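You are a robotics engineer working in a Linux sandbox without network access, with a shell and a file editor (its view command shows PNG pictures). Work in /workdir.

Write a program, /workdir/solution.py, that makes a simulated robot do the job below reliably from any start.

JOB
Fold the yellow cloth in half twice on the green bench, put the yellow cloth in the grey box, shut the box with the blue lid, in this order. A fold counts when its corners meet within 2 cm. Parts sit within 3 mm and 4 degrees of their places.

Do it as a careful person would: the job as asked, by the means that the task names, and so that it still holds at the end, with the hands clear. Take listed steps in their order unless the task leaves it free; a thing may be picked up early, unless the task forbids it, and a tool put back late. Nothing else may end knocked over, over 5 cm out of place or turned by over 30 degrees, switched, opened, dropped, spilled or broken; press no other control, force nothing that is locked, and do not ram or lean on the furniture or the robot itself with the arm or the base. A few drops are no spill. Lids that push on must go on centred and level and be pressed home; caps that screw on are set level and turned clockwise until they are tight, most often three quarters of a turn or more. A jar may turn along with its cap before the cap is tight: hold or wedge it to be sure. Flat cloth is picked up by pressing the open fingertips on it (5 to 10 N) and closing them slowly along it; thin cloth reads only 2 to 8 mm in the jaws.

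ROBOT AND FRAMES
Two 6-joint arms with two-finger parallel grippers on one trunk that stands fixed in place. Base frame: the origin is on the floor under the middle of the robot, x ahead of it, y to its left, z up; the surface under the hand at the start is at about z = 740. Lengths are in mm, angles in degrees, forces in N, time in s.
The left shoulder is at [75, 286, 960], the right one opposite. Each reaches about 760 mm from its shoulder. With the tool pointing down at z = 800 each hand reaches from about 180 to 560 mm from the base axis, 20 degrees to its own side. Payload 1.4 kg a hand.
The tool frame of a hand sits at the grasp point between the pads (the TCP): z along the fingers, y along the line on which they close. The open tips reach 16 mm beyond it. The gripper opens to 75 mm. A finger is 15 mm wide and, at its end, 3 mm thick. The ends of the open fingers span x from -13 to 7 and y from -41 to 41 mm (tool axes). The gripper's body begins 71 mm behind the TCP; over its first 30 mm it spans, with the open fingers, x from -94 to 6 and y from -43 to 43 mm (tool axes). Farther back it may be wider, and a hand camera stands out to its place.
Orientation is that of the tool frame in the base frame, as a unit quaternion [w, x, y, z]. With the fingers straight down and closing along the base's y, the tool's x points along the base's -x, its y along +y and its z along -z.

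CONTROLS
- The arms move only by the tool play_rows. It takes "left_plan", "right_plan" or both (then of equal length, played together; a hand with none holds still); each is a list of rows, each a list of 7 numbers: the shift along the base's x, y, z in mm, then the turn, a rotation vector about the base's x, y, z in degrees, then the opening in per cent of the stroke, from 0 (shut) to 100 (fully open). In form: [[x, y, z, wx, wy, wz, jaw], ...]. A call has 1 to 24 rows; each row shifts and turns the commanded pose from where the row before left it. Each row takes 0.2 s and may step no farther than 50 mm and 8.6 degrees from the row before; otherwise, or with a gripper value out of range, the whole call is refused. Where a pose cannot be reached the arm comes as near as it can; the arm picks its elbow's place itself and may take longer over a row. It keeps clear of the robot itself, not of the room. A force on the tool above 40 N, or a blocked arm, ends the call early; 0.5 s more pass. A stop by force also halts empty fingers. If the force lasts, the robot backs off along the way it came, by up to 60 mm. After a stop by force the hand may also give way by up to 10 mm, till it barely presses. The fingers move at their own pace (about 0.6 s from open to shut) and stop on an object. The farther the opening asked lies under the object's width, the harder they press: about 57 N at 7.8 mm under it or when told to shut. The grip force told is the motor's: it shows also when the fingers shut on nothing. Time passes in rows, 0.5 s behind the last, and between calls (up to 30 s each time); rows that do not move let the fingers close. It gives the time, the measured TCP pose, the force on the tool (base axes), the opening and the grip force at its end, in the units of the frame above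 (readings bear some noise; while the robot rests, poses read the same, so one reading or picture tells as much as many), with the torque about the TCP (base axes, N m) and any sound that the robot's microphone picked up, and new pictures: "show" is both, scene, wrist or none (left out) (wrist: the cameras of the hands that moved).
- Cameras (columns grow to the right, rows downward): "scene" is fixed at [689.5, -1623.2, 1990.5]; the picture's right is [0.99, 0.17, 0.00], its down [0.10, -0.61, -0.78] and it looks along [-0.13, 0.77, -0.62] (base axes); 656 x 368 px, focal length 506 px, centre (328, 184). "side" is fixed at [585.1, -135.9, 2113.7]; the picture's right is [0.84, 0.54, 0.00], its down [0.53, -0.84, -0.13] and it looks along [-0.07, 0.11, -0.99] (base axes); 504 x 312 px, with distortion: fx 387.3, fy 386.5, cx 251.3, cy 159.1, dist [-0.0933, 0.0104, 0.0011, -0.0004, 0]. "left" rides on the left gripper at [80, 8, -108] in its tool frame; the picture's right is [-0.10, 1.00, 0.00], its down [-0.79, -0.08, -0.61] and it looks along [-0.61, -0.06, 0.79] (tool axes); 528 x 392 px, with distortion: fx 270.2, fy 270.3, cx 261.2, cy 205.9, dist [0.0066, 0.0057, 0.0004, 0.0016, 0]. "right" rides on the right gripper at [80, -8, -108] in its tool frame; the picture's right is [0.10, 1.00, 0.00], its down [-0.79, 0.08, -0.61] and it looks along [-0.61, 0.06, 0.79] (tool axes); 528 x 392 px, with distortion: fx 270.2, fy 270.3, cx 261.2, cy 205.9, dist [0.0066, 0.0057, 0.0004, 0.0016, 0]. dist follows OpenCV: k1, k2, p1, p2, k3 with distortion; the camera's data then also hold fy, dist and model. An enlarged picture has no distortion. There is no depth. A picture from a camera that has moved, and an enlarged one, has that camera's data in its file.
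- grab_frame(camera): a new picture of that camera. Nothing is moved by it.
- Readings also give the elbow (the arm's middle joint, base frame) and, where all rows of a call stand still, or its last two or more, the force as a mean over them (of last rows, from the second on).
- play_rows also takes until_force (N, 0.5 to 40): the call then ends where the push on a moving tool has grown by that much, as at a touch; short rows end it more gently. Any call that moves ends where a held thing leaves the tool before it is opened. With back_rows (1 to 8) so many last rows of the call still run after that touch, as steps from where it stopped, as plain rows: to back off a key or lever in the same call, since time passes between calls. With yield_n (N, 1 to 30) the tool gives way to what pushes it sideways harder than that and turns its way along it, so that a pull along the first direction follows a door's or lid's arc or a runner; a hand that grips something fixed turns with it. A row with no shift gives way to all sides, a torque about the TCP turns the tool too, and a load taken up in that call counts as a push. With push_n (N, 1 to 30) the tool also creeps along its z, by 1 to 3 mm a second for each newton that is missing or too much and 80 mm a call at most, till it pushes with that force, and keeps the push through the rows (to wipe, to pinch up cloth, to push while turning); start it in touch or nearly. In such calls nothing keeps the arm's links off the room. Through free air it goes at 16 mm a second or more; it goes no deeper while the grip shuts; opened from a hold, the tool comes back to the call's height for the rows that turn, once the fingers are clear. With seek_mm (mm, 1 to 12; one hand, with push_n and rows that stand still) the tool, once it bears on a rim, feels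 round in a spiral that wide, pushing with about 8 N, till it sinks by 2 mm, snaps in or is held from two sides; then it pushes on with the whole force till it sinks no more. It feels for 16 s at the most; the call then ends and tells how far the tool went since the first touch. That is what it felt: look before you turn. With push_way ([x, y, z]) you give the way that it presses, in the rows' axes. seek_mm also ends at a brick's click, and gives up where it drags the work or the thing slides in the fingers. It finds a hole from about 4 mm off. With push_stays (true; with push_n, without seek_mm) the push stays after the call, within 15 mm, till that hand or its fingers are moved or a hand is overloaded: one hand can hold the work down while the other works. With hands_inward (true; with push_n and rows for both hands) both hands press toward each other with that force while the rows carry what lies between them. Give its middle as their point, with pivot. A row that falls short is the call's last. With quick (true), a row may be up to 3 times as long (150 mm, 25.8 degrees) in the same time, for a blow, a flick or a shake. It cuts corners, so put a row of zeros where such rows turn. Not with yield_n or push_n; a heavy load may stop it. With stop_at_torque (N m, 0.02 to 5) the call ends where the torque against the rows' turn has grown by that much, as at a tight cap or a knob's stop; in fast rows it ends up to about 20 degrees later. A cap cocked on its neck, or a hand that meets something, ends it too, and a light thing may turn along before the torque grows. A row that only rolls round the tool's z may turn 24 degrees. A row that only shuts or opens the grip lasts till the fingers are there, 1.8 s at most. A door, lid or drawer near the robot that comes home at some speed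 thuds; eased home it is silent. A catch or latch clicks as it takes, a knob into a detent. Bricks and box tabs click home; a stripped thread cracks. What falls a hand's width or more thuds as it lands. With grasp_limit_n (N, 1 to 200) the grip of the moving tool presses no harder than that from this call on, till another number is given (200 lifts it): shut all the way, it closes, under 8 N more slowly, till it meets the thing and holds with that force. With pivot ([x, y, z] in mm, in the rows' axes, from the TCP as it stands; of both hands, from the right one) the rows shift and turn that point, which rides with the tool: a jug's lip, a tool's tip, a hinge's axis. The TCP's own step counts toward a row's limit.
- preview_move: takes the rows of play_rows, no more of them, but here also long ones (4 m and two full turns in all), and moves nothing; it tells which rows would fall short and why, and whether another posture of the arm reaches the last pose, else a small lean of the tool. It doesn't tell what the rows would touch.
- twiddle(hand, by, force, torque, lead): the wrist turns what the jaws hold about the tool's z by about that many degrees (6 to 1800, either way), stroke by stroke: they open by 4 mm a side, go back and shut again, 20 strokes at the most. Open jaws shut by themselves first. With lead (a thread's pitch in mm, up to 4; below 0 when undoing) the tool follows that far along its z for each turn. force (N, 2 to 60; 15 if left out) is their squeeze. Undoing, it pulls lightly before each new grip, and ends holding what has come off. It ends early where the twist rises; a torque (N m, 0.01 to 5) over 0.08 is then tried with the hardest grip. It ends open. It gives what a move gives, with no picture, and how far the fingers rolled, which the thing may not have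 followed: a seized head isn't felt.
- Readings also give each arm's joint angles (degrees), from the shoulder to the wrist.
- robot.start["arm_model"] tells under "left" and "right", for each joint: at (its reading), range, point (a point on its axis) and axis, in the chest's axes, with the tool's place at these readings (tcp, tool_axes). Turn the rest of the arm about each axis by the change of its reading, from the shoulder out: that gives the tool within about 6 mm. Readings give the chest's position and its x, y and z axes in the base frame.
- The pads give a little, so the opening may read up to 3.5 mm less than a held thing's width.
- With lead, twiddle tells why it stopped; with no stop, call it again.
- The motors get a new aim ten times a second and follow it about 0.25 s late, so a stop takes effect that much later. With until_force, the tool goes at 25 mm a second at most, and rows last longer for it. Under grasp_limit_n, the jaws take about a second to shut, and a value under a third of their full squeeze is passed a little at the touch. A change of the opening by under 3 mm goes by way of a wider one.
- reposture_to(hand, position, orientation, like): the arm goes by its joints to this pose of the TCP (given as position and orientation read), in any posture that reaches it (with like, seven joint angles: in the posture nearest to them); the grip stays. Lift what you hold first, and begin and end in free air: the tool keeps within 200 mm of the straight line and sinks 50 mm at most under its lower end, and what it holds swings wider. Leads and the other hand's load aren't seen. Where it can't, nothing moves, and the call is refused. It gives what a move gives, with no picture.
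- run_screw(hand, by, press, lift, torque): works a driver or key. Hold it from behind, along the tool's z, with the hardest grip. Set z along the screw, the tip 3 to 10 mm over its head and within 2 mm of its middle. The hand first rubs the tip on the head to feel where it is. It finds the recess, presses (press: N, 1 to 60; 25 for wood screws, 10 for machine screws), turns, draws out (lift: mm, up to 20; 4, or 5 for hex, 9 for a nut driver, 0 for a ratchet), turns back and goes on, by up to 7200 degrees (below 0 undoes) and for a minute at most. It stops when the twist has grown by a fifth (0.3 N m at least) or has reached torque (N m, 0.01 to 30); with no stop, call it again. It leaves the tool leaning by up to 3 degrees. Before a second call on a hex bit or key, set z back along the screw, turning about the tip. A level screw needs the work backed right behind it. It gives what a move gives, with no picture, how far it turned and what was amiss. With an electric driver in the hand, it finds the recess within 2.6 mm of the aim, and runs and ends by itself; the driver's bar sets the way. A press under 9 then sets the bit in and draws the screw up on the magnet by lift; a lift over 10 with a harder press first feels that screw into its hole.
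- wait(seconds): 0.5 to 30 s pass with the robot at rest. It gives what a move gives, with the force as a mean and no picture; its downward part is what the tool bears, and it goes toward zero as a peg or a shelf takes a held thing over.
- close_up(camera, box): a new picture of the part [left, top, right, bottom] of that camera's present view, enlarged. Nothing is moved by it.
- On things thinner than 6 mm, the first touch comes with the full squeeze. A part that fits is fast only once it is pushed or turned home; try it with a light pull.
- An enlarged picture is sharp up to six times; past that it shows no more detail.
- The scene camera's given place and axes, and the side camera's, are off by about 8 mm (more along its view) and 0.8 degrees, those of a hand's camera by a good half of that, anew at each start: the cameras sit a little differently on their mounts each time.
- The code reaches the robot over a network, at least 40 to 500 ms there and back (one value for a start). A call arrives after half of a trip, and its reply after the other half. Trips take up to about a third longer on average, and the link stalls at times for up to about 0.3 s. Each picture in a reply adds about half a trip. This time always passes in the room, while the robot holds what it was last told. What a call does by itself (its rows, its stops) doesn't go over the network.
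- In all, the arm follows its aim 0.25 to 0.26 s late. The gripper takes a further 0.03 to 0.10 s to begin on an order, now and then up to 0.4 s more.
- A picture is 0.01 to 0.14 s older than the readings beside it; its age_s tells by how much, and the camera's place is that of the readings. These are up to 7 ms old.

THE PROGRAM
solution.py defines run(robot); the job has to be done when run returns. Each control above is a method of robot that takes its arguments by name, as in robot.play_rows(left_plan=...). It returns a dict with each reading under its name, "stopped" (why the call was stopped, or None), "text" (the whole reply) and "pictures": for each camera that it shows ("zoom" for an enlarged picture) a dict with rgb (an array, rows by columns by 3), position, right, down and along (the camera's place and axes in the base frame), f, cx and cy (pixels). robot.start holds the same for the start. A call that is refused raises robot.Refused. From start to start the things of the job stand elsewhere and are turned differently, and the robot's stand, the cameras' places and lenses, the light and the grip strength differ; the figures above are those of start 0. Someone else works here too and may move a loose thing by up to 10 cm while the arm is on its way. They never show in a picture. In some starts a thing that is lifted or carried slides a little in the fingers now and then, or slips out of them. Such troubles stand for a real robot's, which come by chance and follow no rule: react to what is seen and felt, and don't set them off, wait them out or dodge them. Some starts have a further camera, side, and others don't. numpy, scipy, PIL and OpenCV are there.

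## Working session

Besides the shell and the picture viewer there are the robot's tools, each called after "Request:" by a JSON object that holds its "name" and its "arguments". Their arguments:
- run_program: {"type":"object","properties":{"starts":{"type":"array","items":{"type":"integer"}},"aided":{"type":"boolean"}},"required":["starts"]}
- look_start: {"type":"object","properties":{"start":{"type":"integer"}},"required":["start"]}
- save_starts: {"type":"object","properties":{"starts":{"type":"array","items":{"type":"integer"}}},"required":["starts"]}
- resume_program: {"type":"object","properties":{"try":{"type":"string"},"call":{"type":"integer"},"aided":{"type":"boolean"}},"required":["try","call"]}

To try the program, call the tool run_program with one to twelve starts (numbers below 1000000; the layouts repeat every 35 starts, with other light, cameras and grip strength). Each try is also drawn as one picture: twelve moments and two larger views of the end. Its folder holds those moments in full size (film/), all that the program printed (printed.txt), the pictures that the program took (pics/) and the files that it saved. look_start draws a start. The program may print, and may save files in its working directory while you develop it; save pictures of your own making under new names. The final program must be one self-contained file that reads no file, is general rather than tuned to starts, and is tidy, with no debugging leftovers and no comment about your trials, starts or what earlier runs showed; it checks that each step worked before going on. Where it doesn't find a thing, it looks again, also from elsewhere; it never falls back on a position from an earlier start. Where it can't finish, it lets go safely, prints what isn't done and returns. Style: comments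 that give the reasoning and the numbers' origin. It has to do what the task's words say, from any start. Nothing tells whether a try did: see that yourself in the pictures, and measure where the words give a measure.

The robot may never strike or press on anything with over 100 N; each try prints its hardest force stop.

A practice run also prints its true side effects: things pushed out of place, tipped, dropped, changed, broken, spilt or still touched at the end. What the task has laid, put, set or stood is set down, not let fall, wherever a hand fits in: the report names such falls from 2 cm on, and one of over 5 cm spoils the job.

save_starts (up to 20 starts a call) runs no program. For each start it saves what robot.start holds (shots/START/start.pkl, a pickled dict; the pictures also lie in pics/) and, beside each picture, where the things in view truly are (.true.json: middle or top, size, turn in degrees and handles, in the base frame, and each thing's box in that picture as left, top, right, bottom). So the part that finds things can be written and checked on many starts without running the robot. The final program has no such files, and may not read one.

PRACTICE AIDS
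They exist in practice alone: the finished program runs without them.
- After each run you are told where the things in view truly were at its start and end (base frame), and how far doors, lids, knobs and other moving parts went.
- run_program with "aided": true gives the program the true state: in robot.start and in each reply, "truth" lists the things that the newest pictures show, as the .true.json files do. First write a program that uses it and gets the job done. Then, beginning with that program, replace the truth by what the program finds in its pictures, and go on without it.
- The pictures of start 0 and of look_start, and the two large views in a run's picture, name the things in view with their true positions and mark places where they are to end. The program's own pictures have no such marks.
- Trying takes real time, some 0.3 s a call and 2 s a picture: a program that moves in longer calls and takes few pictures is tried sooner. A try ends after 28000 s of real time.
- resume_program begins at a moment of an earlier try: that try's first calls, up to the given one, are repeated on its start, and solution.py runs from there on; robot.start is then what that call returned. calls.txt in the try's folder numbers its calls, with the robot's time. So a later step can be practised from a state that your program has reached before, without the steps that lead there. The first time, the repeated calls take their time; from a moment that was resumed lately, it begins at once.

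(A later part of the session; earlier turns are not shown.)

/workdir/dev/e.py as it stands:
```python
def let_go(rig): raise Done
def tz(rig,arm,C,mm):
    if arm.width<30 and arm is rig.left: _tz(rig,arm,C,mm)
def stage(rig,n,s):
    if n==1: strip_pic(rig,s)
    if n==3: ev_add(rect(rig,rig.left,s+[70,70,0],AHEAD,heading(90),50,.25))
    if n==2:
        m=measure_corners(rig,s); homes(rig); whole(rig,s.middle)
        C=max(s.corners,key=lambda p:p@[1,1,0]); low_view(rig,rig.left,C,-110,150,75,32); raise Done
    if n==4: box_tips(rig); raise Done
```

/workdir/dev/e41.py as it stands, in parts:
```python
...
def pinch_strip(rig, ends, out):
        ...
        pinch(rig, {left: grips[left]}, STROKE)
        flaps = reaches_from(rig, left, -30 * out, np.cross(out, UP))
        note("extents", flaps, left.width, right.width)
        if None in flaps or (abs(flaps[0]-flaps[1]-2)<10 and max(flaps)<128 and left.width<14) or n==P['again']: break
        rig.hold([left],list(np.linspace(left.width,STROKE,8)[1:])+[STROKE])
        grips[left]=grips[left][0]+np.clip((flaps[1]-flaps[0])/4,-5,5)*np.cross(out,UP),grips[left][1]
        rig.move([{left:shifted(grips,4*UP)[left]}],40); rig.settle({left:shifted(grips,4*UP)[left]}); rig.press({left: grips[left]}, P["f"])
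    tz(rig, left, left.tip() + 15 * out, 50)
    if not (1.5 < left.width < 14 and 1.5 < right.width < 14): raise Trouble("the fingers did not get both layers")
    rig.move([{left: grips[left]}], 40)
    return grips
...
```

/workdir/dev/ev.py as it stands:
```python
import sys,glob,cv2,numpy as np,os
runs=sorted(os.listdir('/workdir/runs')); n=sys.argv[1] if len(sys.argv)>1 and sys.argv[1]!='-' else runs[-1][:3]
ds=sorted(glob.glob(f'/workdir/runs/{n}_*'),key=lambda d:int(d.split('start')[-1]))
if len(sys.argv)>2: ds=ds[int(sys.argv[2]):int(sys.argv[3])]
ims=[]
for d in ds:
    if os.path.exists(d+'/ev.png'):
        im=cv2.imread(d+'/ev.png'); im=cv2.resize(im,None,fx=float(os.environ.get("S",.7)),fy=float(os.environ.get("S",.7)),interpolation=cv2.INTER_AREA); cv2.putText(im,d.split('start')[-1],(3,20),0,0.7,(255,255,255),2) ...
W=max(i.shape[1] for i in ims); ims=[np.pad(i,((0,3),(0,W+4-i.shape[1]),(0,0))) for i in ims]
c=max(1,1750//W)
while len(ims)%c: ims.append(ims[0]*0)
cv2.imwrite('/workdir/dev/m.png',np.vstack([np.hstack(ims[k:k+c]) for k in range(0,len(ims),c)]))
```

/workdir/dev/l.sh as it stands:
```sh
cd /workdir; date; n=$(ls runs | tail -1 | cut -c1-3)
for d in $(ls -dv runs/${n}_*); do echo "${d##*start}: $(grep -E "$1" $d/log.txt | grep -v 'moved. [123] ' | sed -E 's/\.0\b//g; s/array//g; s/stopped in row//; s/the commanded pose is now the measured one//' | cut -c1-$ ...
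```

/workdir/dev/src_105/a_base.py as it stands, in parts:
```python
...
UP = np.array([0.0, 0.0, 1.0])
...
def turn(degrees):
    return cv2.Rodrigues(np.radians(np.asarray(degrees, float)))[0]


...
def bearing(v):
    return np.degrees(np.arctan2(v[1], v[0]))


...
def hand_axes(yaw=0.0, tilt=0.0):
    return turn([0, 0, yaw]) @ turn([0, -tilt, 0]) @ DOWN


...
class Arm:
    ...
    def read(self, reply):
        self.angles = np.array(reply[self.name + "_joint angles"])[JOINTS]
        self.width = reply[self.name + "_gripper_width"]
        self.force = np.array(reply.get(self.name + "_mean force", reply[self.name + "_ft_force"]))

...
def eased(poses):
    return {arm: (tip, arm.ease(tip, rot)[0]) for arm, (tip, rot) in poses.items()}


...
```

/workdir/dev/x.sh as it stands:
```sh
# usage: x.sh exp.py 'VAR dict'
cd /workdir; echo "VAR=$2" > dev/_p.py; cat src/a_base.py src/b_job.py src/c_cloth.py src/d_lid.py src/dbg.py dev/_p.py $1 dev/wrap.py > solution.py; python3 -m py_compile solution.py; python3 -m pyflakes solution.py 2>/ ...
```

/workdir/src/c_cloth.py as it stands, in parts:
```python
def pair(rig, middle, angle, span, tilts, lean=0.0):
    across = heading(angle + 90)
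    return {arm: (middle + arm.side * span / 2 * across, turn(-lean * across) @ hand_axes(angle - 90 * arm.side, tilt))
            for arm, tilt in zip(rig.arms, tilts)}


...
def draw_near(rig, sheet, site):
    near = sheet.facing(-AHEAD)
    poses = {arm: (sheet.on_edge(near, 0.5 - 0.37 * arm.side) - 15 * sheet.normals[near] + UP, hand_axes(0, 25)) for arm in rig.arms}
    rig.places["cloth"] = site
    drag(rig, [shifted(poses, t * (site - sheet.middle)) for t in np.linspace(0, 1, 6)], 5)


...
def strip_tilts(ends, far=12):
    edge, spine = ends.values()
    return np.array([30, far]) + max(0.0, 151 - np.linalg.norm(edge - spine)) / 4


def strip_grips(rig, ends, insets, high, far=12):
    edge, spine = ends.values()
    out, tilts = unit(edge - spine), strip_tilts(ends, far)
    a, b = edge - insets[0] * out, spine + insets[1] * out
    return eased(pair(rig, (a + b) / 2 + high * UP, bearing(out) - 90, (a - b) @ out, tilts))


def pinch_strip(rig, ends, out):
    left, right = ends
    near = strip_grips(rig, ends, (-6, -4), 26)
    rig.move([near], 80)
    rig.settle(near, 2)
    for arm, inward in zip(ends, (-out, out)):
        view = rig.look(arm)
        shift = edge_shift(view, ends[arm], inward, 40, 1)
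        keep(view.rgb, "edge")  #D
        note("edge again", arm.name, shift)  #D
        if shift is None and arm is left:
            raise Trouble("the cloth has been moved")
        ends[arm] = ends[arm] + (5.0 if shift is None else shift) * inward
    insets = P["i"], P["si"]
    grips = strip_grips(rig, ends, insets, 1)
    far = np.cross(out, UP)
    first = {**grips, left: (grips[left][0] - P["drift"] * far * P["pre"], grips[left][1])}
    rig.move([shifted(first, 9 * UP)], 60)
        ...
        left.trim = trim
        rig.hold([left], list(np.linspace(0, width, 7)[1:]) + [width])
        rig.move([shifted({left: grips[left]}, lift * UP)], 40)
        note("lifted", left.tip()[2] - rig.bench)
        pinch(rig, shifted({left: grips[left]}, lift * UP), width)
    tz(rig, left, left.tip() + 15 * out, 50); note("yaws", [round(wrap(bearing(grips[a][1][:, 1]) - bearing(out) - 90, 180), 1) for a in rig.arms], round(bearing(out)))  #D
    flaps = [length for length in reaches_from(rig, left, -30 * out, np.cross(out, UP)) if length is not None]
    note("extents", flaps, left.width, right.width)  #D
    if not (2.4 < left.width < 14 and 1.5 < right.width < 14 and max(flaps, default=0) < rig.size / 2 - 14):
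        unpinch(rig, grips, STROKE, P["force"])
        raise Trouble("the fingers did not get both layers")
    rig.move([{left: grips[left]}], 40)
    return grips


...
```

Request:
{"name": "run_program", "arguments": {"starts": [0,2,3,8,9,11,13,16,19,26,27,28], "aided": true}}

```text
start 0: the program ran to its end; ended at 163 s after 103 calls; force stops 0; side effects: none; picture: runs/109_start0/film.png
truly, at the start (base frame, mm): yellow cloth middle [379.0, -26.0, 741.0]; green bench top [549.0, 0.0, 740.0], turned -90.0 degrees; box top [400.0, -320.0, 744.0], turned -90.0 degrees; blue lid middle [392.0, 344.0, 758.0], turned -119.0 degrees; grey box middle [400.0, -320.0, 762.0], turned -90.0 degrees
truly, at the end (base frame, mm): yellow cloth middle [428.0, -8.0, 746.0]; green bench top [549.0, 0.0, 740.0], turned -90.0 degrees; box top [400.0, -320.0, 744.0], turned -90.0 degrees; blue lid middle [392.0, 344.0, 758.0], turned -119.0 degrees; grey box middle [400.0, -320.0, 762.0], turned -90.0 degrees

start 2: the program ran to its end; ended at 161 s after 102 calls; force stops 0; side effects: none; picture: runs/109_start2/film.png
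truly, at the start (base frame, mm): yellow cloth middle [447.0, -26.0, 741.0]; green bench top [549.0, -50.0, 740.0], turned -90.0 degrees; box top [400.0, -370.0, 744.0], turned -90.0 degrees; blue lid middle [412.0, 326.0, 758.0], turned -103.0 degrees; grey box middle [400.0, -370.0, 762.0], turned -90.0 degrees
truly, at the end (base frame, mm): yellow cloth middle [434.0, -29.0, 746.0]; green bench top [549.0, -50.0, 740.0], turned -90.0 degrees; box top [400.0, -370.0, 744.0], turned -90.0 degrees; blue lid middle [412.0, 326.0, 758.0], turned -103.0 degrees; grey box middle [400.0, -370.0, 762.0], turned -90.0 degrees

start 3: the program ran to its end; ended at 184 s after 105 calls; force stops 0; side effects: none; picture: runs/109_start3/film.png
truly, at the start (base frame, mm): yellow cloth middle [392.0, 21.0, 741.0]; green bench top [549.0, 0.0, 740.0], turned -90.0 degrees; box top [400.0, -320.0, 744.0], turned -90.0 degrees; blue lid middle [432.0, 356.0, 758.0], turned 54.0 degrees; grey box middle [400.0, -320.0, 762.0], turned -90.0 degrees
truly, at the end (base frame, mm): yellow cloth middle [446.0, 11.0, 746.0]; green bench top [549.0, 0.0, 740.0], turned -90.0 degrees; box top [400.0, -320.0, 744.0], turned -90.0 degrees; blue lid middle [432.0, 356.0, 758.0], turned 54.0 degrees; grey box middle [400.0, -320.0, 762.0], turned -90.0 degrees

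start 8: the program ran to its end; ended at 167 s after 109 calls; force stops 0; side effects: none; picture: runs/109_start8/film.png
truly, at the start (base frame, mm): yellow cloth middle [514.0, -42.0, 741.0]; green bench top [649.0, -50.0, 740.0], turned -90.0 degrees; box top [500.0, -370.0, 744.0], turned -90.0 degrees; blue lid middle [570.0, 317.0, 758.0], turned 94.0 degrees; grey box middle [500.0, -370.0, 762.0], turned -90.0 degrees
truly, at the end (base frame, mm): yellow cloth middle [473.0, -25.0, 745.0]; green bench top [649.0, -50.0, 740.0], turned -90.0 degrees; box top [500.0, -370.0, 744.0], turned -90.0 degrees; blue lid middle [570.0, 317.0, 758.0], turned 94.0 degrees; grey box middle [500.0, -370.0, 762.0], turned -90.0 degrees

start 9: the program ran to its end; ended at 194 s after 105 calls; force stops 0; side effects: none; picture: runs/109_start9/film.png
truly, at the start (base frame, mm): yellow cloth middle [396.0, -46.0, 741.0]; green bench top [549.0, 0.0, 740.0], turned -90.0 degrees; box top [400.0, -320.0, 744.0], turned -90.0 degrees; blue lid middle [459.0, 301.0, 758.0], turned -161.0 degrees; grey box middle [400.0, -320.0, 762.0], turned -90.0 degrees
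truly, at the end (base frame, mm): yellow cloth middle [442.0, 6.0, 744.0]; green bench top [549.0, 0.0, 740.0], turned -90.0 degrees; box top [400.0, -320.0, 744.0], turned -90.0 degrees; blue lid middle [459.0, 301.0, 758.0], turned -161.0 degrees; grey box middle [400.0, -320.0, 762.0], turned -90.0 degrees

start 11: the program ran to its end; ended at 201 s after 103 calls; force stops 0; side effects: none; picture: runs/109_start11/film.png
truly, at the start (base frame, mm): yellow cloth middle [448.0, -67.0, 741.0]; green bench top [549.0, -100.0, 740.0], turned -90.0 degrees; box top [400.0, -420.0, 744.0], turned -90.0 degrees; blue lid middle [377.0, 327.0, 758.0], turned 161.0 degrees; grey box middle [400.0, -420.0, 762.0], turned -90.0 degrees
truly, at the end (base frame, mm): yellow cloth middle [434.0, -37.0, 745.0]; green bench top [549.0, -100.0, 740.0], turned -90.0 degrees; box top [400.0, -420.0, 744.0], turned -90.0 degrees; blue lid middle [377.0, 327.0, 758.0], turned 161.0 degrees; grey box middle [400.0, -420.0, 762.0], turned -90.0 degrees

start 13: the program ran to its end; ended at 164 s after 103 calls; force stops 0; side effects: none; picture: runs/109_start13/film.png
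truly, at the start (base frame, mm): yellow cloth middle [426.0, -17.0, 741.0]; green bench top [599.0, 0.0, 740.0], turned -90.0 degrees; box top [450.0, -320.0, 744.0], turned -90.0 degrees; blue lid middle [504.0, 355.0, 758.0], turned 124.0 degrees; grey box middle [450.0, -320.0, 762.0], turned -90.0 degrees
truly, at the end (base frame, mm): yellow cloth middle [449.0, -1.0, 746.0]; green bench top [599.0, 0.0, 740.0], turned -90.0 degrees; box top [450.0, -320.0, 744.0], turned -90.0 degrees; blue lid middle [504.0, 355.0, 758.0], turned 124.0 degrees; grey box middle [450.0, -320.0, 762.0], turned -90.0 degrees

start 16: the program ran to its end; ended at 168 s after 102 calls; force stops 0; side effects: none; picture: runs/109_start16/film.png
truly, at the start (base frame, mm): yellow cloth middle [424.0, -136.0, 741.0]; green bench top [549.0, -100.0, 740.0], turned -90.0 degrees; box top [400.0, -420.0, 744.0], turned -90.0 degrees; blue lid middle [404.0, 256.0, 758.0], turned 85.0 degrees; grey box middle [400.0, -420.0, 762.0], turned -90.0 degrees
truly, at the end (base frame, mm): yellow cloth middle [438.0, -34.0, 745.0]; green bench top [549.0, -100.0, 740.0], turned -90.0 degrees; box top [400.0, -420.0, 744.0], turned -90.0 degrees; blue lid middle [404.0, 256.0, 758.0], turned 85.0 degrees; grey box middle [400.0, -420.0, 762.0], turned -90.0 degrees

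start 19: the program ran to its end; ended at 163 s after 104 calls; force stops 0; side effects: none; picture: runs/109_start19/film.png
truly, at the start (base frame, mm): yellow cloth middle [464.0, -10.0, 741.0]; green bench top [649.0, -50.0, 740.0], turned -90.0 degrees; box top [500.0, -370.0, 744.0], turned -90.0 degrees; blue lid middle [498.0, 382.0, 758.0], turned -126.0 degrees; grey box middle [500.0, -370.0, 762.0], turned -90.0 degrees
truly, at the end (base frame, mm): yellow cloth middle [463.0, -31.0, 746.0]; green bench top [649.0, -50.0, 740.0], turned -90.0 degrees; box top [500.0, -370.0, 744.0], turned -90.0 degrees; blue lid middle [498.0, 382.0, 758.0], turned -126.0 degrees; grey box middle [500.0, -370.0, 762.0], turned -90.0 degrees

start 26: the program ran to its end; ended at 157 s after 84 calls; force stops 0; side effects: none; picture: runs/109_start26/film.png
truly, at the start (base frame, mm): yellow cloth middle [469.0, -140.0, 741.0]; green bench top [649.0, -100.0, 740.0], turned -90.0 degrees; box top [500.0, -420.0, 744.0], turned -90.0 degrees; blue lid middle [509.0, 220.0, 758.0], turned 61.0 degrees; grey box middle [500.0, -420.0, 762.0], turned -90.0 degrees
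truly, at the end (base frame, mm): yellow cloth middle [499.0, -113.0, 744.0]; green bench top [649.0, -100.0, 740.0], turned -90.0 degrees; box top [500.0, -420.0, 744.0], turned -90.0 degrees; blue lid middle [509.0, 220.0, 758.0], turned 61.0 degrees; grey box middle [500.0, -420.0, 762.0], turned -90.0 degrees
fold: the fingers did not get both layers

start 27: the program ran to its end; ended at 36 s after 29 calls; force stops 0; side effects: gc cloth is still touched; picture: runs/109_start27/film.png
truly, at the start (base frame, mm): yellow cloth middle [583.0, 47.0, 741.0]; green bench top [699.0, 50.0, 740.0], turned -90.0 degrees; box top [550.0, -270.0, 744.0], turned -90.0 degrees; blue lid middle [559.0, 362.0, 758.0], turned 145.0 degrees; grey box middle [550.0, -270.0, 762.0], turned -90.0 degrees
truly, at the end (base frame, mm): yellow cloth middle [495.0, 38.0, 741.0]; green bench top [699.0, 50.0, 740.0], turned -90.0 degrees; box top [550.0, -270.0, 744.0], turned -90.0 degrees; blue lid middle [559.0, 362.0, 758.0], turned 145.0 degrees; grey box middle [550.0, -270.0, 762.0], turned -90.0 degrees
fold: a move was cut short

start 28: the program ran to its end; ended at 184 s after 107 calls; force stops 0; side effects: none; picture: runs/109_start28/film.png
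truly, at the start (base frame, mm): yellow cloth middle [524.0, 39.0, 741.0]; green bench top [699.0, 50.0, 740.0], turned -90.0 degrees; box top [550.0, -270.0, 744.0], turned -90.0 degrees; blue lid middle [567.0, 370.0, 758.0], turned -86.0 degrees; grey box middle [550.0, -270.0, 762.0], turned -90.0 degrees
truly, at the end (base frame, mm): yellow cloth middle [463.0, 63.0, 745.0]; green bench top [699.0, 50.0, 740.0], turned -90.0 degrees; box top [550.0, -270.0, 744.0], turned -90.0 degrees; blue lid middle [567.0, 370.0, 758.0], turned -86.0 degrees; grey box middle [550.0, -270.0, 762.0], turned -90.0 degrees
```

```bash
cd /workdir && W=80 bash dev/l.sh 'VAR|TROUBLE|^extent[qrs]|^tips|^edge again|STOPPED|^lifted|^drifted' | sed 's/edge again/e/g' | cut -c1-560; S=.62 X=2400 python3 dev/ev.py - 0 12
```

```text
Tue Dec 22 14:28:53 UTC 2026
0: VAR {'ol': 45}|e left -0.14|e right 5.86|extentr [128, 126]|extents [128, 126] 2.5 3|tips 32.89 [[25, -20], [18, -16], [8, 8]]|
2: VAR {'ol': 56}|e left 1.67|e right 4.21|extentr [127, 123]|extents [125, 123] 4.1 3|tips -54.09 [[12, 3], [10, 7], [-2, 9], [-26, 42]]|
3: VAR {'reopen': (34, 8)}|e left 3.78|e right 3.96|extentr [126, 122]|extentq [126, 121] 3.6|lifted 8.06|extents [133, 130] 3.3 3.3|tips 29.33 [[23, -20], [9, 5]]|
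8: VAR {'reopen': (34, 8)}|e left -3.51|e right 3.25|extentr [126, 121]|STOPPED 108.8 [' 9 (left hand): the held thing left the tool; '] [26.3]|STOPPED 110.2 [' 3 (left hand): the held thing left the tool; '] [5.7]|extentq [115, 124] 3.2|lifted 4.9|extents [129, 130] 3 4.4|tips 41.32 [[24, -31], [22, -14], [8, 7]]|
9: VAR {'reopen': (46, 10)}|e left 1.93|e right 3.53|extentr [125, 120]|extentq [120, 117] 4.4|lifted 8.53|extents [120, 116] 3.8 4.3|tips 41.31 [[17, -35], [9, -8], [6, 5]]|
11: VAR {'drift': 10}|e left 2.25|e right 4.33|extentr [128, 124]|STOPPED 141.3 [' 12 (left hand): the held thing left the tool; '] [6.8]|drifted 12.81|extents [119, 120] 3.8 2.8|tips -34.22 [[22, -19], [7, -2], [2, 9]]|
13: VAR {'i': 8}|e left 2.77|e right 3.76|extentr [126, None]|STOPPED 115.6 [' 12 (left hand): the held thing left the tool; '] [5.5]|extents [117, 116] 3.1 3.2|tips 37.69 [[21, -33], [14, -13], [8, 2]]|
16: VAR {'i': 8, 'ol': 56}|e left -1.33|e right 3.52|extentr [126, 124]|extents [130, 129] 3.2 3.9|tips 20.46 [[17, -13], [14, -11], [9, 6]]|
19: VAR {'drift': 10}|e left 0.01|e right 4.63|extentr [123, 126]|drifted 11.79|extents [120, 116] 3.2 2.9|tips 49.2 [[30, -36], [28, -22], [8, 8]]|
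26: VAR {'ol': 45}|e left 2.72|e right None|extentr [124, 129]|extents [133, 136] 2.2 3.2|TROUBLE fold the fingers did not get both layers|
27: VAR {'ol': 56}|STOPPED 34.8 ["left hand short: row 13 (row 13: the arm would meet the robot's b|STOPPED 35.6 ["left hand short: row 1 (row 1: the arm would meet the robot's bod|TROUBLE fold a move was cut short|
28: VAR {'reopen': (46, 10)}|e left -0.55|e right 4.27|extentr [124, 121]|extentq [121, 117] 3.5|STOPPED 130.8 ["left hand short: row 1 (row 1: the arm can't take that pose from|lifted 4.84|extents [125, 121] 4.4 4.5|tips 33.31 [[22, -22], [10, 9]]|
```

View /workdir/dev/m.png

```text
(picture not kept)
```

```bash
cd /workdir && ls runs | tail -2 && grep -E "STOPPED|spin|dragged" runs/109_start27/log.txt | cut -c1-300; grep -E "spin|dragged|site|inspect|extent" runs/109_start26/log.txt runs/109_start28/log.txt | cut -c10-220; python3 - <<'E'
import cv2,numpy as np,glob
rows=[]
for n in (0,2,3,8,9,11,13,16,19,26,28):
    im=cv2.imread(glob.glob(f'runs/109_start{n}/z*_strip.png')[0])
    a=np.vstack([im[15:115,10:140],im[300:400,10:140],im[590:690,10:140]]); a=cv2.resize(a,None,fx=2,fy=2,interpolation=cv2.INTER_CUBIC); cv2.putText(a,f'{n}',(3,20),0,.7,(255,255,255),2); rows.append(a)
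rows.append(rows[0]*0)
cv2.imwrite('dev/m.png',np.vstack([np.hstack(rows[:6]),np.hstack(rows[6:])]))
E
```

```text
109_start8
109_start9
spin site [480.   40.  739.7] -4.77 -70.43
STOPPED 34.8 ["left hand short: row 13 (row 13: the arm would meet the robot's body; short by 5.0 mm and 0.0 degrees)"] [19.6, 20.4]
dragged l 34.8 [345.9 134.9 742.4] err [11.2 -1.6  1.7] [-0.6  0.3 -0.4] F [ 3.8 -0.8  7.2] w 19.6
dragged r 34.8 [366.9 -83.8 742.9] err [4.9 1.7 2.1] [0.3 0.2 0.3] F [4.4 1.2 5.9] w 20.4
STOPPED 35.6 ["left hand short: row 1 (row 1: the arm would meet the robot's body; short by 6.0 mm and 0.0 degrees)"] [19.6, 20.4]
start26/log.txt:spin site [ 480.  -115.   740.3] -10.41 -15.94
start26/log.txt:dragged l 47.9 [383.1 -23.8 741.9] err [-1.4 -4.3  0.6] [-1.   0.8 -0.6] F [ 2.9 -0.9  5.2] w 20.1
start26/log.txt:dragged r 47.9 [ 582.6 -204.5  742.8] err [7.1 6.  1.5] [ 1.4 -1.3  0.2] F [6.1 0.9 1.6] w 19.7
start26/log.txt:inspect [[335.0, -267.0], [633.0, -264.0], [627.0, 40.0], [331.0, 32.0]] [298. 304. 297. 299.]
start26/log.txt:strip site 39.58 [ 460.  -100.   740.3] -50
start26/log.txt:extent [121.0, 112.0, 125.0, 126.0] [2.0, 2.0]
start26/log.txt:inspect [[309.0, -148.0], [409.0, -251.0], [651.0, -77.0], [554.0, 32.0]] [142.9 297.9 145.8 304.3]
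start26/log.txt:packet site [460.  -30.  740.3] [0. 0. 0.]
start26/log.txt:extentr [124.0, 129.0]
start26/log.txt:extents [133.0, 136.0] 2.2 3.2
start28/log.txt:spin site [480.   50.  741.2] 4.08 -65.92
start28/log.txt:dragged l 36.5 [379.1 142.3 742. ] err [-5.4 -3.2 -0.2] [-0.9  1.4 -0.3] F [-1.   3.4  5.7] w 20.3
start28/log.txt:dragged r 36.5 [581.5 -38.6 744.4] err [6.1 6.8 2.2] [ 1.8 -1.3 -0.1] F [-2.8 -1.9  2.5] w 19.7
start28/log.txt:inspect [[335.0, -104.0], [630.0, -95.0], [623.0, 203.0], [335.0, 198.0]] [296.  298.9 287.5 302.1]
start28/log.txt:strip site 95.92 [460.   30.  741.2] -50
start28/log.txt:extent [127.0, 126.0, 126.0, 125.0] [2.2, 3.0]
start28/log.txt:inspect [[307.0, -25.0], [405.0, -132.0], [631.0, 55.0], [541.0, 166.0]] [144.8 293.6 142.6 301.7]
start28/log.txt:packet site [460.   57.6 741.2] [0. 0. 0.]
start28/log.txt:extentr [124.0, 121.0]
start28/log.txt:extentq [121.0, 117.0] 3.5
start28/log.txt:extents [125.0, 121.0] 4.4 4.5
start28/log.txt:inspect [[394.0, -7.0], [541.0, -4.0], [527.0, 149.0], [382.0, 133.0]] [147.  152.9 145.6 140.6]
```

View /workdir/dev/m.png

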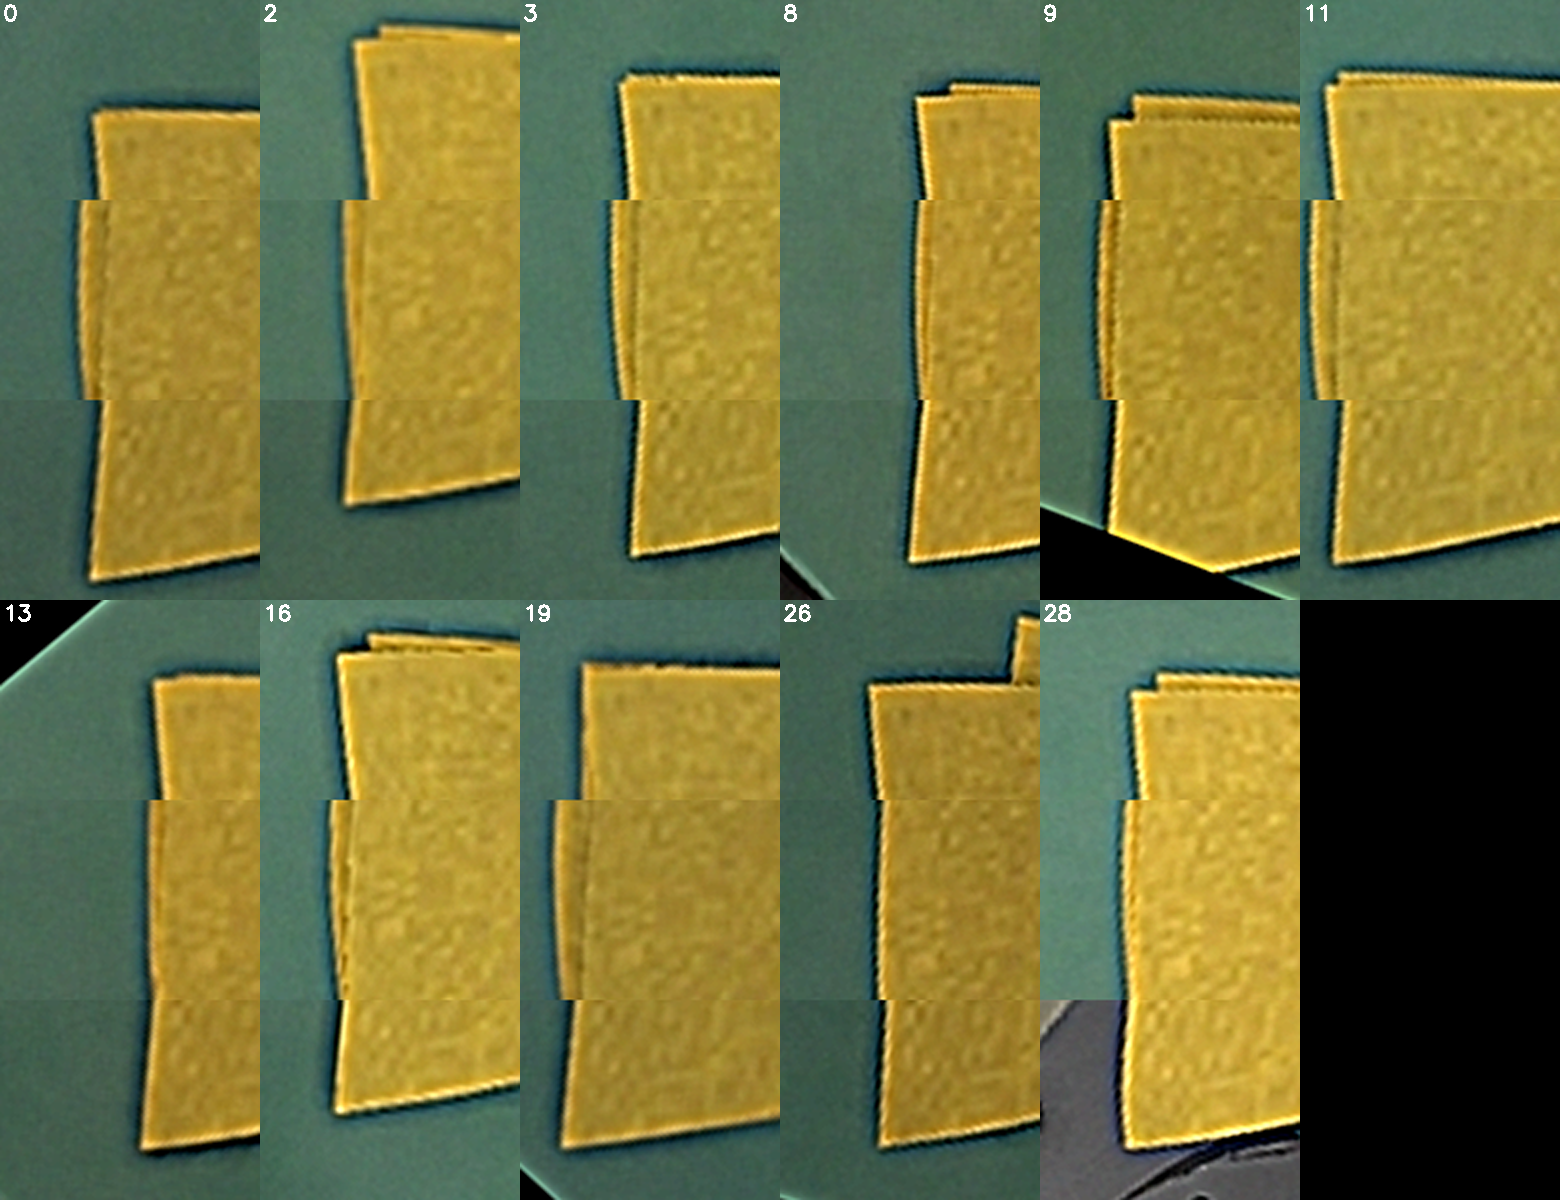

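```bash
cd /workdir && grep -H "^extent " runs/109*/log.txt runs/108*/log.txt | sed 's/runs.//; s/.log.txt:extent//' | paste - - ; python3 - <<'E'
s=open('src/c_cloth.py').read()
s=s.replace("UP, hand_axes(0, 25)) for arm in rig.arms}","UP, hand_axes()) for arm in rig.arms}")
s=s.replace('''    return eased(pair(rig, (a + b) / 2 + high * UP, bearing(out) - 90, (a - b) @ out, tilts))
''','''    poses = pair(rig, (a + b) / 2 + high * UP, bearing(out) - 90, (a - b) @ out, tilts)
    return eased({arm: (tip, turn(-yaw * UP) @ rot) for (arm, (tip, rot)), yaw in zip(poses.items(), P["yaws"])})
''')
s=s.replace("max(0.0, 151 - np.linalg.norm(edge - spine)) / 4",'max(0.0, 131 + P["i"] + P["si"] + 0.5 * sum(P["yaws"]) - np.linalg.norm(edge - spine)) / 4')
s=s.replace("if not (2.4 < left.width < 14","if not (1.5 < left.width < 14")
open('src/c_cloth.py','w').write(s)
open('src/dbg.py','a').write("D.update(al=(-2,0),ol=56,i=7,yaws=(0,0))\n")
E
sed -i 's/ and arm is rig.left: _tz/: _tz/' dev/e.py
bash dev/x.sh dev/e.py "{20:{},27:{},21:dict(i=4),22:dict(i=4),23:dict(yaws=(0,10),si=11),24:dict(yaws=(0,10),si=11),25:dict(yaws=(6,10),si=11,i=8),29:dict(yaws=(6,10),si=11,i=8),30:dict(yaws=(0,10),si=11,offs=(-2.5,-2.5)),32:dict(yaws=(0,10),si=11,offs=(-2.5,-2.5)),33:dict(al=(-3,-7)),34:dict(al=(-3,-7))}"
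```

```text
109_start0 [130.0, 130.0, 129.0, 130.0] [2.0, 2.0]	109_start11 [131.0, 129.0, 128.0, 129.0] [1.9, 2.5]
109_start13 [127.0, 128.0, 129.0, 128.0] [2.1, 2.1]	109_start16 [128.0, 129.0, 129.0, 131.0] [2.2, 2.4]
109_start19 [128.0, 130.0, 129.0, 127.0] [2.1, 2.1]	109_start2 [128.0, 129.0, 128.0, 127.0] [1.9, 2.1]
109_start26 [121.0, 112.0, 125.0, 126.0] [2.0, 2.0]	109_start28 [127.0, 126.0, 126.0, 125.0] [2.2, 3.0]
109_start3 [131.0, 129.0, 128.0, 130.0] [2.2, 2.3]	109_start8 [128.0, 129.0, 126.0, 126.0] [2.0, 1.9]
109_start9 [130.0, 130.0, 126.0, 126.0] [2.2, 2.2]	108_start1 [129.0, 130.0, 129.0, 129.0] [2.1, 2.2]
108_start10 [130.0, 130.0, 130.0, 130.0] [1.8, 2.0]	108_start12 [129.0, 128.0, 127.0, 128.0] [2.2, 2.0]
108_start17 [123.0, 128.0, 130.0, 128.0] [1.8, 2.0]	108_start18 [129.0, 132.0, 130.0, 131.0] [2.0, 2.1]
108_start31 [133.0, 128.0, 132.0, 128.0] [2.1, 2.2]	108_start4 [127.0, 129.0, 128.0, 128.0] [2.2, 2.0]
108_start5 [131.0, 126.0, 128.0, 128.0] [2.2, 2.1]	108_start6 [129.0, 130.0, 127.0, 128.0] [2.3, 2.2]
108_start7 [128.0, 128.0, 128.0, 127.0] [2.0, 1.9]	
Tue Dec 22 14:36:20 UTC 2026
```

Request:
{"name": "run_program", "arguments": {"starts": [20,21,22,23,24,25,27,29,30,32,33,34], "aided": true}}

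```text
start 20: the program ran to its end; ended at 142 s after 87 calls; force stops 0; side effects: none; picture: runs/110_start20/film.png
truly, at the start (base frame, mm): yellow cloth middle [449.0, 33.0, 741.0]; green bench top [549.0, 0.0, 740.0], turned -90.0 degrees; box top [400.0, -320.0, 744.0], turned -90.0 degrees; blue lid middle [538.0, 372.0, 758.0], turned 163.0 degrees; grey box middle [400.0, -320.0, 762.0], turned -90.0 degrees
truly, at the end (base frame, mm): yellow cloth middle [427.0, -4.0, 745.0]; green bench top [549.0, 0.0, 740.0], turned -90.0 degrees; box top [400.0, -320.0, 744.0], turned -90.0 degrees; blue lid middle [538.0, 372.0, 758.0], turned 163.0 degrees; grey box middle [400.0, -320.0, 762.0], turned -90.0 degrees
fold: the fingers did not get both layers

start 21: the program ran to its end; ended at 156 s after 101 calls; force stops 0; side effects: none; picture: runs/110_start21/film.png
truly, at the start (base frame, mm): yellow cloth middle [493.0, -42.0, 741.0]; green bench top [599.0, 0.0, 740.0], turned -90.0 degrees; box top [450.0, -320.0, 744.0], turned -90.0 degrees; blue lid middle [443.0, 329.0, 758.0], turned 66.0 degrees; grey box middle [450.0, -320.0, 762.0], turned -90.0 degrees
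truly, at the end (base frame, mm): yellow cloth middle [435.0, 13.0, 745.0]; green bench top [599.0, 0.0, 740.0], turned -90.0 degrees; box top [450.0, -320.0, 744.0], turned -90.0 degrees; blue lid middle [443.0, 329.0, 758.0], turned 66.0 degrees; grey box middle [450.0, -320.0, 762.0], turned -90.0 degrees

start 22: the program ran to its end; ended at 181 s after 104 calls; force stops 0; side effects: none; picture: runs/110_start22/film.png
truly, at the start (base frame, mm): yellow cloth middle [412.0, -37.0, 741.0]; green bench top [549.0, -50.0, 740.0], turned -90.0 degrees; box top [400.0, -370.0, 744.0], turned -90.0 degrees; blue lid middle [371.0, 266.0, 758.0], turned 139.0 degrees; grey box middle [400.0, -370.0, 762.0], turned -90.0 degrees
truly, at the end (base frame, mm): yellow cloth middle [444.0, -37.0, 745.0]; green bench top [549.0, -50.0, 740.0], turned -90.0 degrees; box top [400.0, -370.0, 744.0], turned -90.0 degrees; blue lid middle [371.0, 266.0, 758.0], turned 139.0 degrees; grey box middle [400.0, -370.0, 762.0], turned -90.0 degrees

start 23: the program ran to its end; ended at 183 s after 103 calls; force stops 0; side effects: none; picture: runs/110_start23/film.png
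truly, at the start (base frame, mm): yellow cloth middle [369.0, -37.0, 741.0]; green bench top [549.0, -50.0, 740.0], turned -90.0 degrees; box top [400.0, -370.0, 744.0], turned -90.0 degrees; blue lid middle [507.0, 324.0, 758.0], turned 144.0 degrees; grey box middle [400.0, -370.0, 762.0], turned -90.0 degrees
truly, at the end (base frame, mm): yellow cloth middle [451.0, -29.0, 744.0]; green bench top [549.0, -50.0, 740.0], turned -90.0 degrees; box top [400.0, -370.0, 744.0], turned -90.0 degrees; blue lid middle [507.0, 324.0, 758.0], turned 144.0 degrees; grey box middle [400.0, -370.0, 762.0], turned -90.0 degrees

start 24: the program ran to its end; ended at 197 s after 104 calls; force stops 0; side effects: none; picture: runs/110_start24/film.png
truly, at the start (base frame, mm): yellow cloth middle [454.0, -19.0, 741.0]; green bench top [599.0, 0.0, 740.0], turned -90.0 degrees; box top [450.0, -320.0, 744.0], turned -90.0 degrees; blue lid middle [629.0, 313.0, 758.0], turned -155.0 degrees; grey box middle [450.0, -320.0, 762.0], turned -90.0 degrees
truly, at the end (base frame, mm): yellow cloth middle [453.0, 2.0, 745.0]; green bench top [599.0, 0.0, 740.0], turned -90.0 degrees; box top [450.0, -320.0, 744.0], turned -90.0 degrees; blue lid middle [629.0, 313.0, 758.0], turned -155.0 degrees; grey box middle [450.0, -320.0, 762.0], turned -90.0 degrees

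start 25: the program ran to its end; ended at 158 s after 107 calls; force stops 0; side effects: none; picture: runs/110_start25/film.png
truly, at the start (base frame, mm): yellow cloth middle [417.0, -14.0, 741.0]; green bench top [599.0, 0.0, 740.0], turned -90.0 degrees; box top [450.0, -320.0, 744.0], turned -90.0 degrees; blue lid middle [407.0, 409.0, 758.0], turned 102.0 degrees; grey box middle [450.0, -320.0, 762.0], turned -90.0 degrees
truly, at the end (base frame, mm): yellow cloth middle [440.0, -10.0, 744.0]; green bench top [599.0, 0.0, 740.0], turned -90.0 degrees; box top [450.0, -320.0, 744.0], turned -90.0 degrees; blue lid middle [407.0, 409.0, 758.0], turned 102.0 degrees; grey box middle [450.0, -320.0, 762.0], turned -90.0 degrees

start 27: the program ran to its end; ended at 184 s after 111 calls; force stops 0; side effects: none; picture: runs/110_start27/film.png
truly, at the start (base frame, mm): yellow cloth middle [583.0, 47.0, 741.0]; green bench top [699.0, 50.0, 740.0], turned -90.0 degrees; box top [550.0, -270.0, 744.0], turned -90.0 degrees; blue lid middle [559.0, 362.0, 758.0], turned 145.0 degrees; grey box middle [550.0, -270.0, 762.0], turned -90.0 degrees
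truly, at the end (base frame, mm): yellow cloth middle [467.0, 44.0, 749.0]; green bench top [699.0, 50.0, 740.0], turned -90.0 degrees; box top [550.0, -270.0, 744.0], turned -90.0 degrees; blue lid middle [559.0, 362.0, 758.0], turned 145.0 degrees; grey box middle [550.0, -270.0, 762.0], turned -90.0 degrees

start 29: the program ran to its end; ended at 176 s after 104 calls; force stops 0; side effects: none; picture: runs/110_start29/film.png
truly, at the start (base frame, mm): yellow cloth middle [447.0, -70.0, 741.0]; green bench top [549.0, -50.0, 740.0], turned -90.0 degrees; box top [400.0, -370.0, 744.0], turned -90.0 degrees; blue lid middle [516.0, 322.0, 758.0], turned -6.0 degrees; grey box middle [400.0, -370.0, 762.0], turned -90.0 degrees
truly, at the end (base frame, mm): yellow cloth middle [446.0, -37.0, 744.0]; green bench top [549.0, -50.0, 740.0], turned -90.0 degrees; box top [400.0, -370.0, 744.0], turned -90.0 degrees; blue lid middle [516.0, 322.0, 758.0], turned -6.0 degrees; grey box middle [400.0, -370.0, 762.0], turned -90.0 degrees

start 30: the program ran to its end; ended at 142 s after 82 calls; force stops 0; side effects: none; picture: runs/110_start30/film.png
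truly, at the start (base frame, mm): yellow cloth middle [489.0, -28.0, 741.0]; green bench top [599.0, 0.0, 740.0], turned -90.0 degrees; box top [450.0, -320.0, 744.0], turned -90.0 degrees; blue lid middle [411.0, 296.0, 758.0], turned -77.0 degrees; grey box middle [450.0, -320.0, 762.0], turned -90.0 degrees
truly, at the end (base frame, mm): yellow cloth middle [429.0, -8.0, 744.0]; green bench top [599.0, 0.0, 740.0], turned -90.0 degrees; box top [450.0, -320.0, 744.0], turned -90.0 degrees; blue lid middle [411.0, 296.0, 758.0], turned -77.0 degrees; grey box middle [450.0, -320.0, 762.0], turned -90.0 degrees
fold: the fingers did not get both layers

start 32: the program ran to its end; ended at 176 s after 108 calls; force stops 0; side effects: none; picture: runs/110_start32/film.png
truly, at the start (base frame, mm): yellow cloth middle [478.0, -69.0, 741.0]; green bench top [599.0, -100.0, 740.0], turned -90.0 degrees; box top [450.0, -420.0, 744.0], turned -90.0 degrees; blue lid middle [513.0, 307.0, 758.0], turned -54.0 degrees; grey box middle [450.0, -420.0, 762.0], turned -90.0 degrees
truly, at the end (base frame, mm): yellow cloth middle [452.0, -25.0, 744.0]; green bench top [599.0, -100.0, 740.0], turned -90.0 degrees; box top [450.0, -420.0, 744.0], turned -90.0 degrees; blue lid middle [513.0, 307.0, 758.0], turned -54.0 degrees; grey box middle [450.0, -420.0, 762.0], turned -90.0 degrees

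start 33: the program ran to its end; ended at 162 s after 103 calls; force stops 0; side effects: none; picture: runs/110_start33/film.png
truly, at the start (base frame, mm): yellow cloth middle [400.0, 29.0, 741.0]; green bench top [599.0, 0.0, 740.0], turned -90.0 degrees; box top [450.0, -320.0, 744.0], turned -90.0 degrees; blue lid middle [527.0, 418.0, 758.0], turned 55.0 degrees; grey box middle [450.0, -320.0, 762.0], turned -90.0 degrees
truly, at the end (base frame, mm): yellow cloth middle [439.0, -3.0, 746.0]; green bench top [599.0, 0.0, 740.0], turned -90.0 degrees; box top [450.0, -320.0, 744.0], turned -90.0 degrees; blue lid middle [527.0, 418.0, 758.0], turned 55.0 degrees; grey box middle [450.0, -320.0, 762.0], turned -90.0 degrees

start 34: the program ran to its end; ended at 160 s after 107 calls; force stops 0; side effects: none; picture: runs/110_start34/film.png
truly, at the start (base frame, mm): yellow cloth middle [455.0, -25.0, 741.0]; green bench top [649.0, -50.0, 740.0], turned -90.0 degrees; box top [500.0, -370.0, 744.0], turned -90.0 degrees; blue lid middle [583.0, 277.0, 758.0], turned 46.0 degrees; grey box middle [500.0, -370.0, 762.0], turned -90.0 degrees
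truly, at the end (base frame, mm): yellow cloth middle [465.0, -39.0, 745.0]; green bench top [649.0, -50.0, 740.0], turned -90.0 degrees; box top [500.0, -370.0, 744.0], turned -90.0 degrees; blue lid middle [583.0, 277.0, 758.0], turned 46.0 degrees; grey box middle [500.0, -370.0, 762.0], turned -90.0 degrees
```

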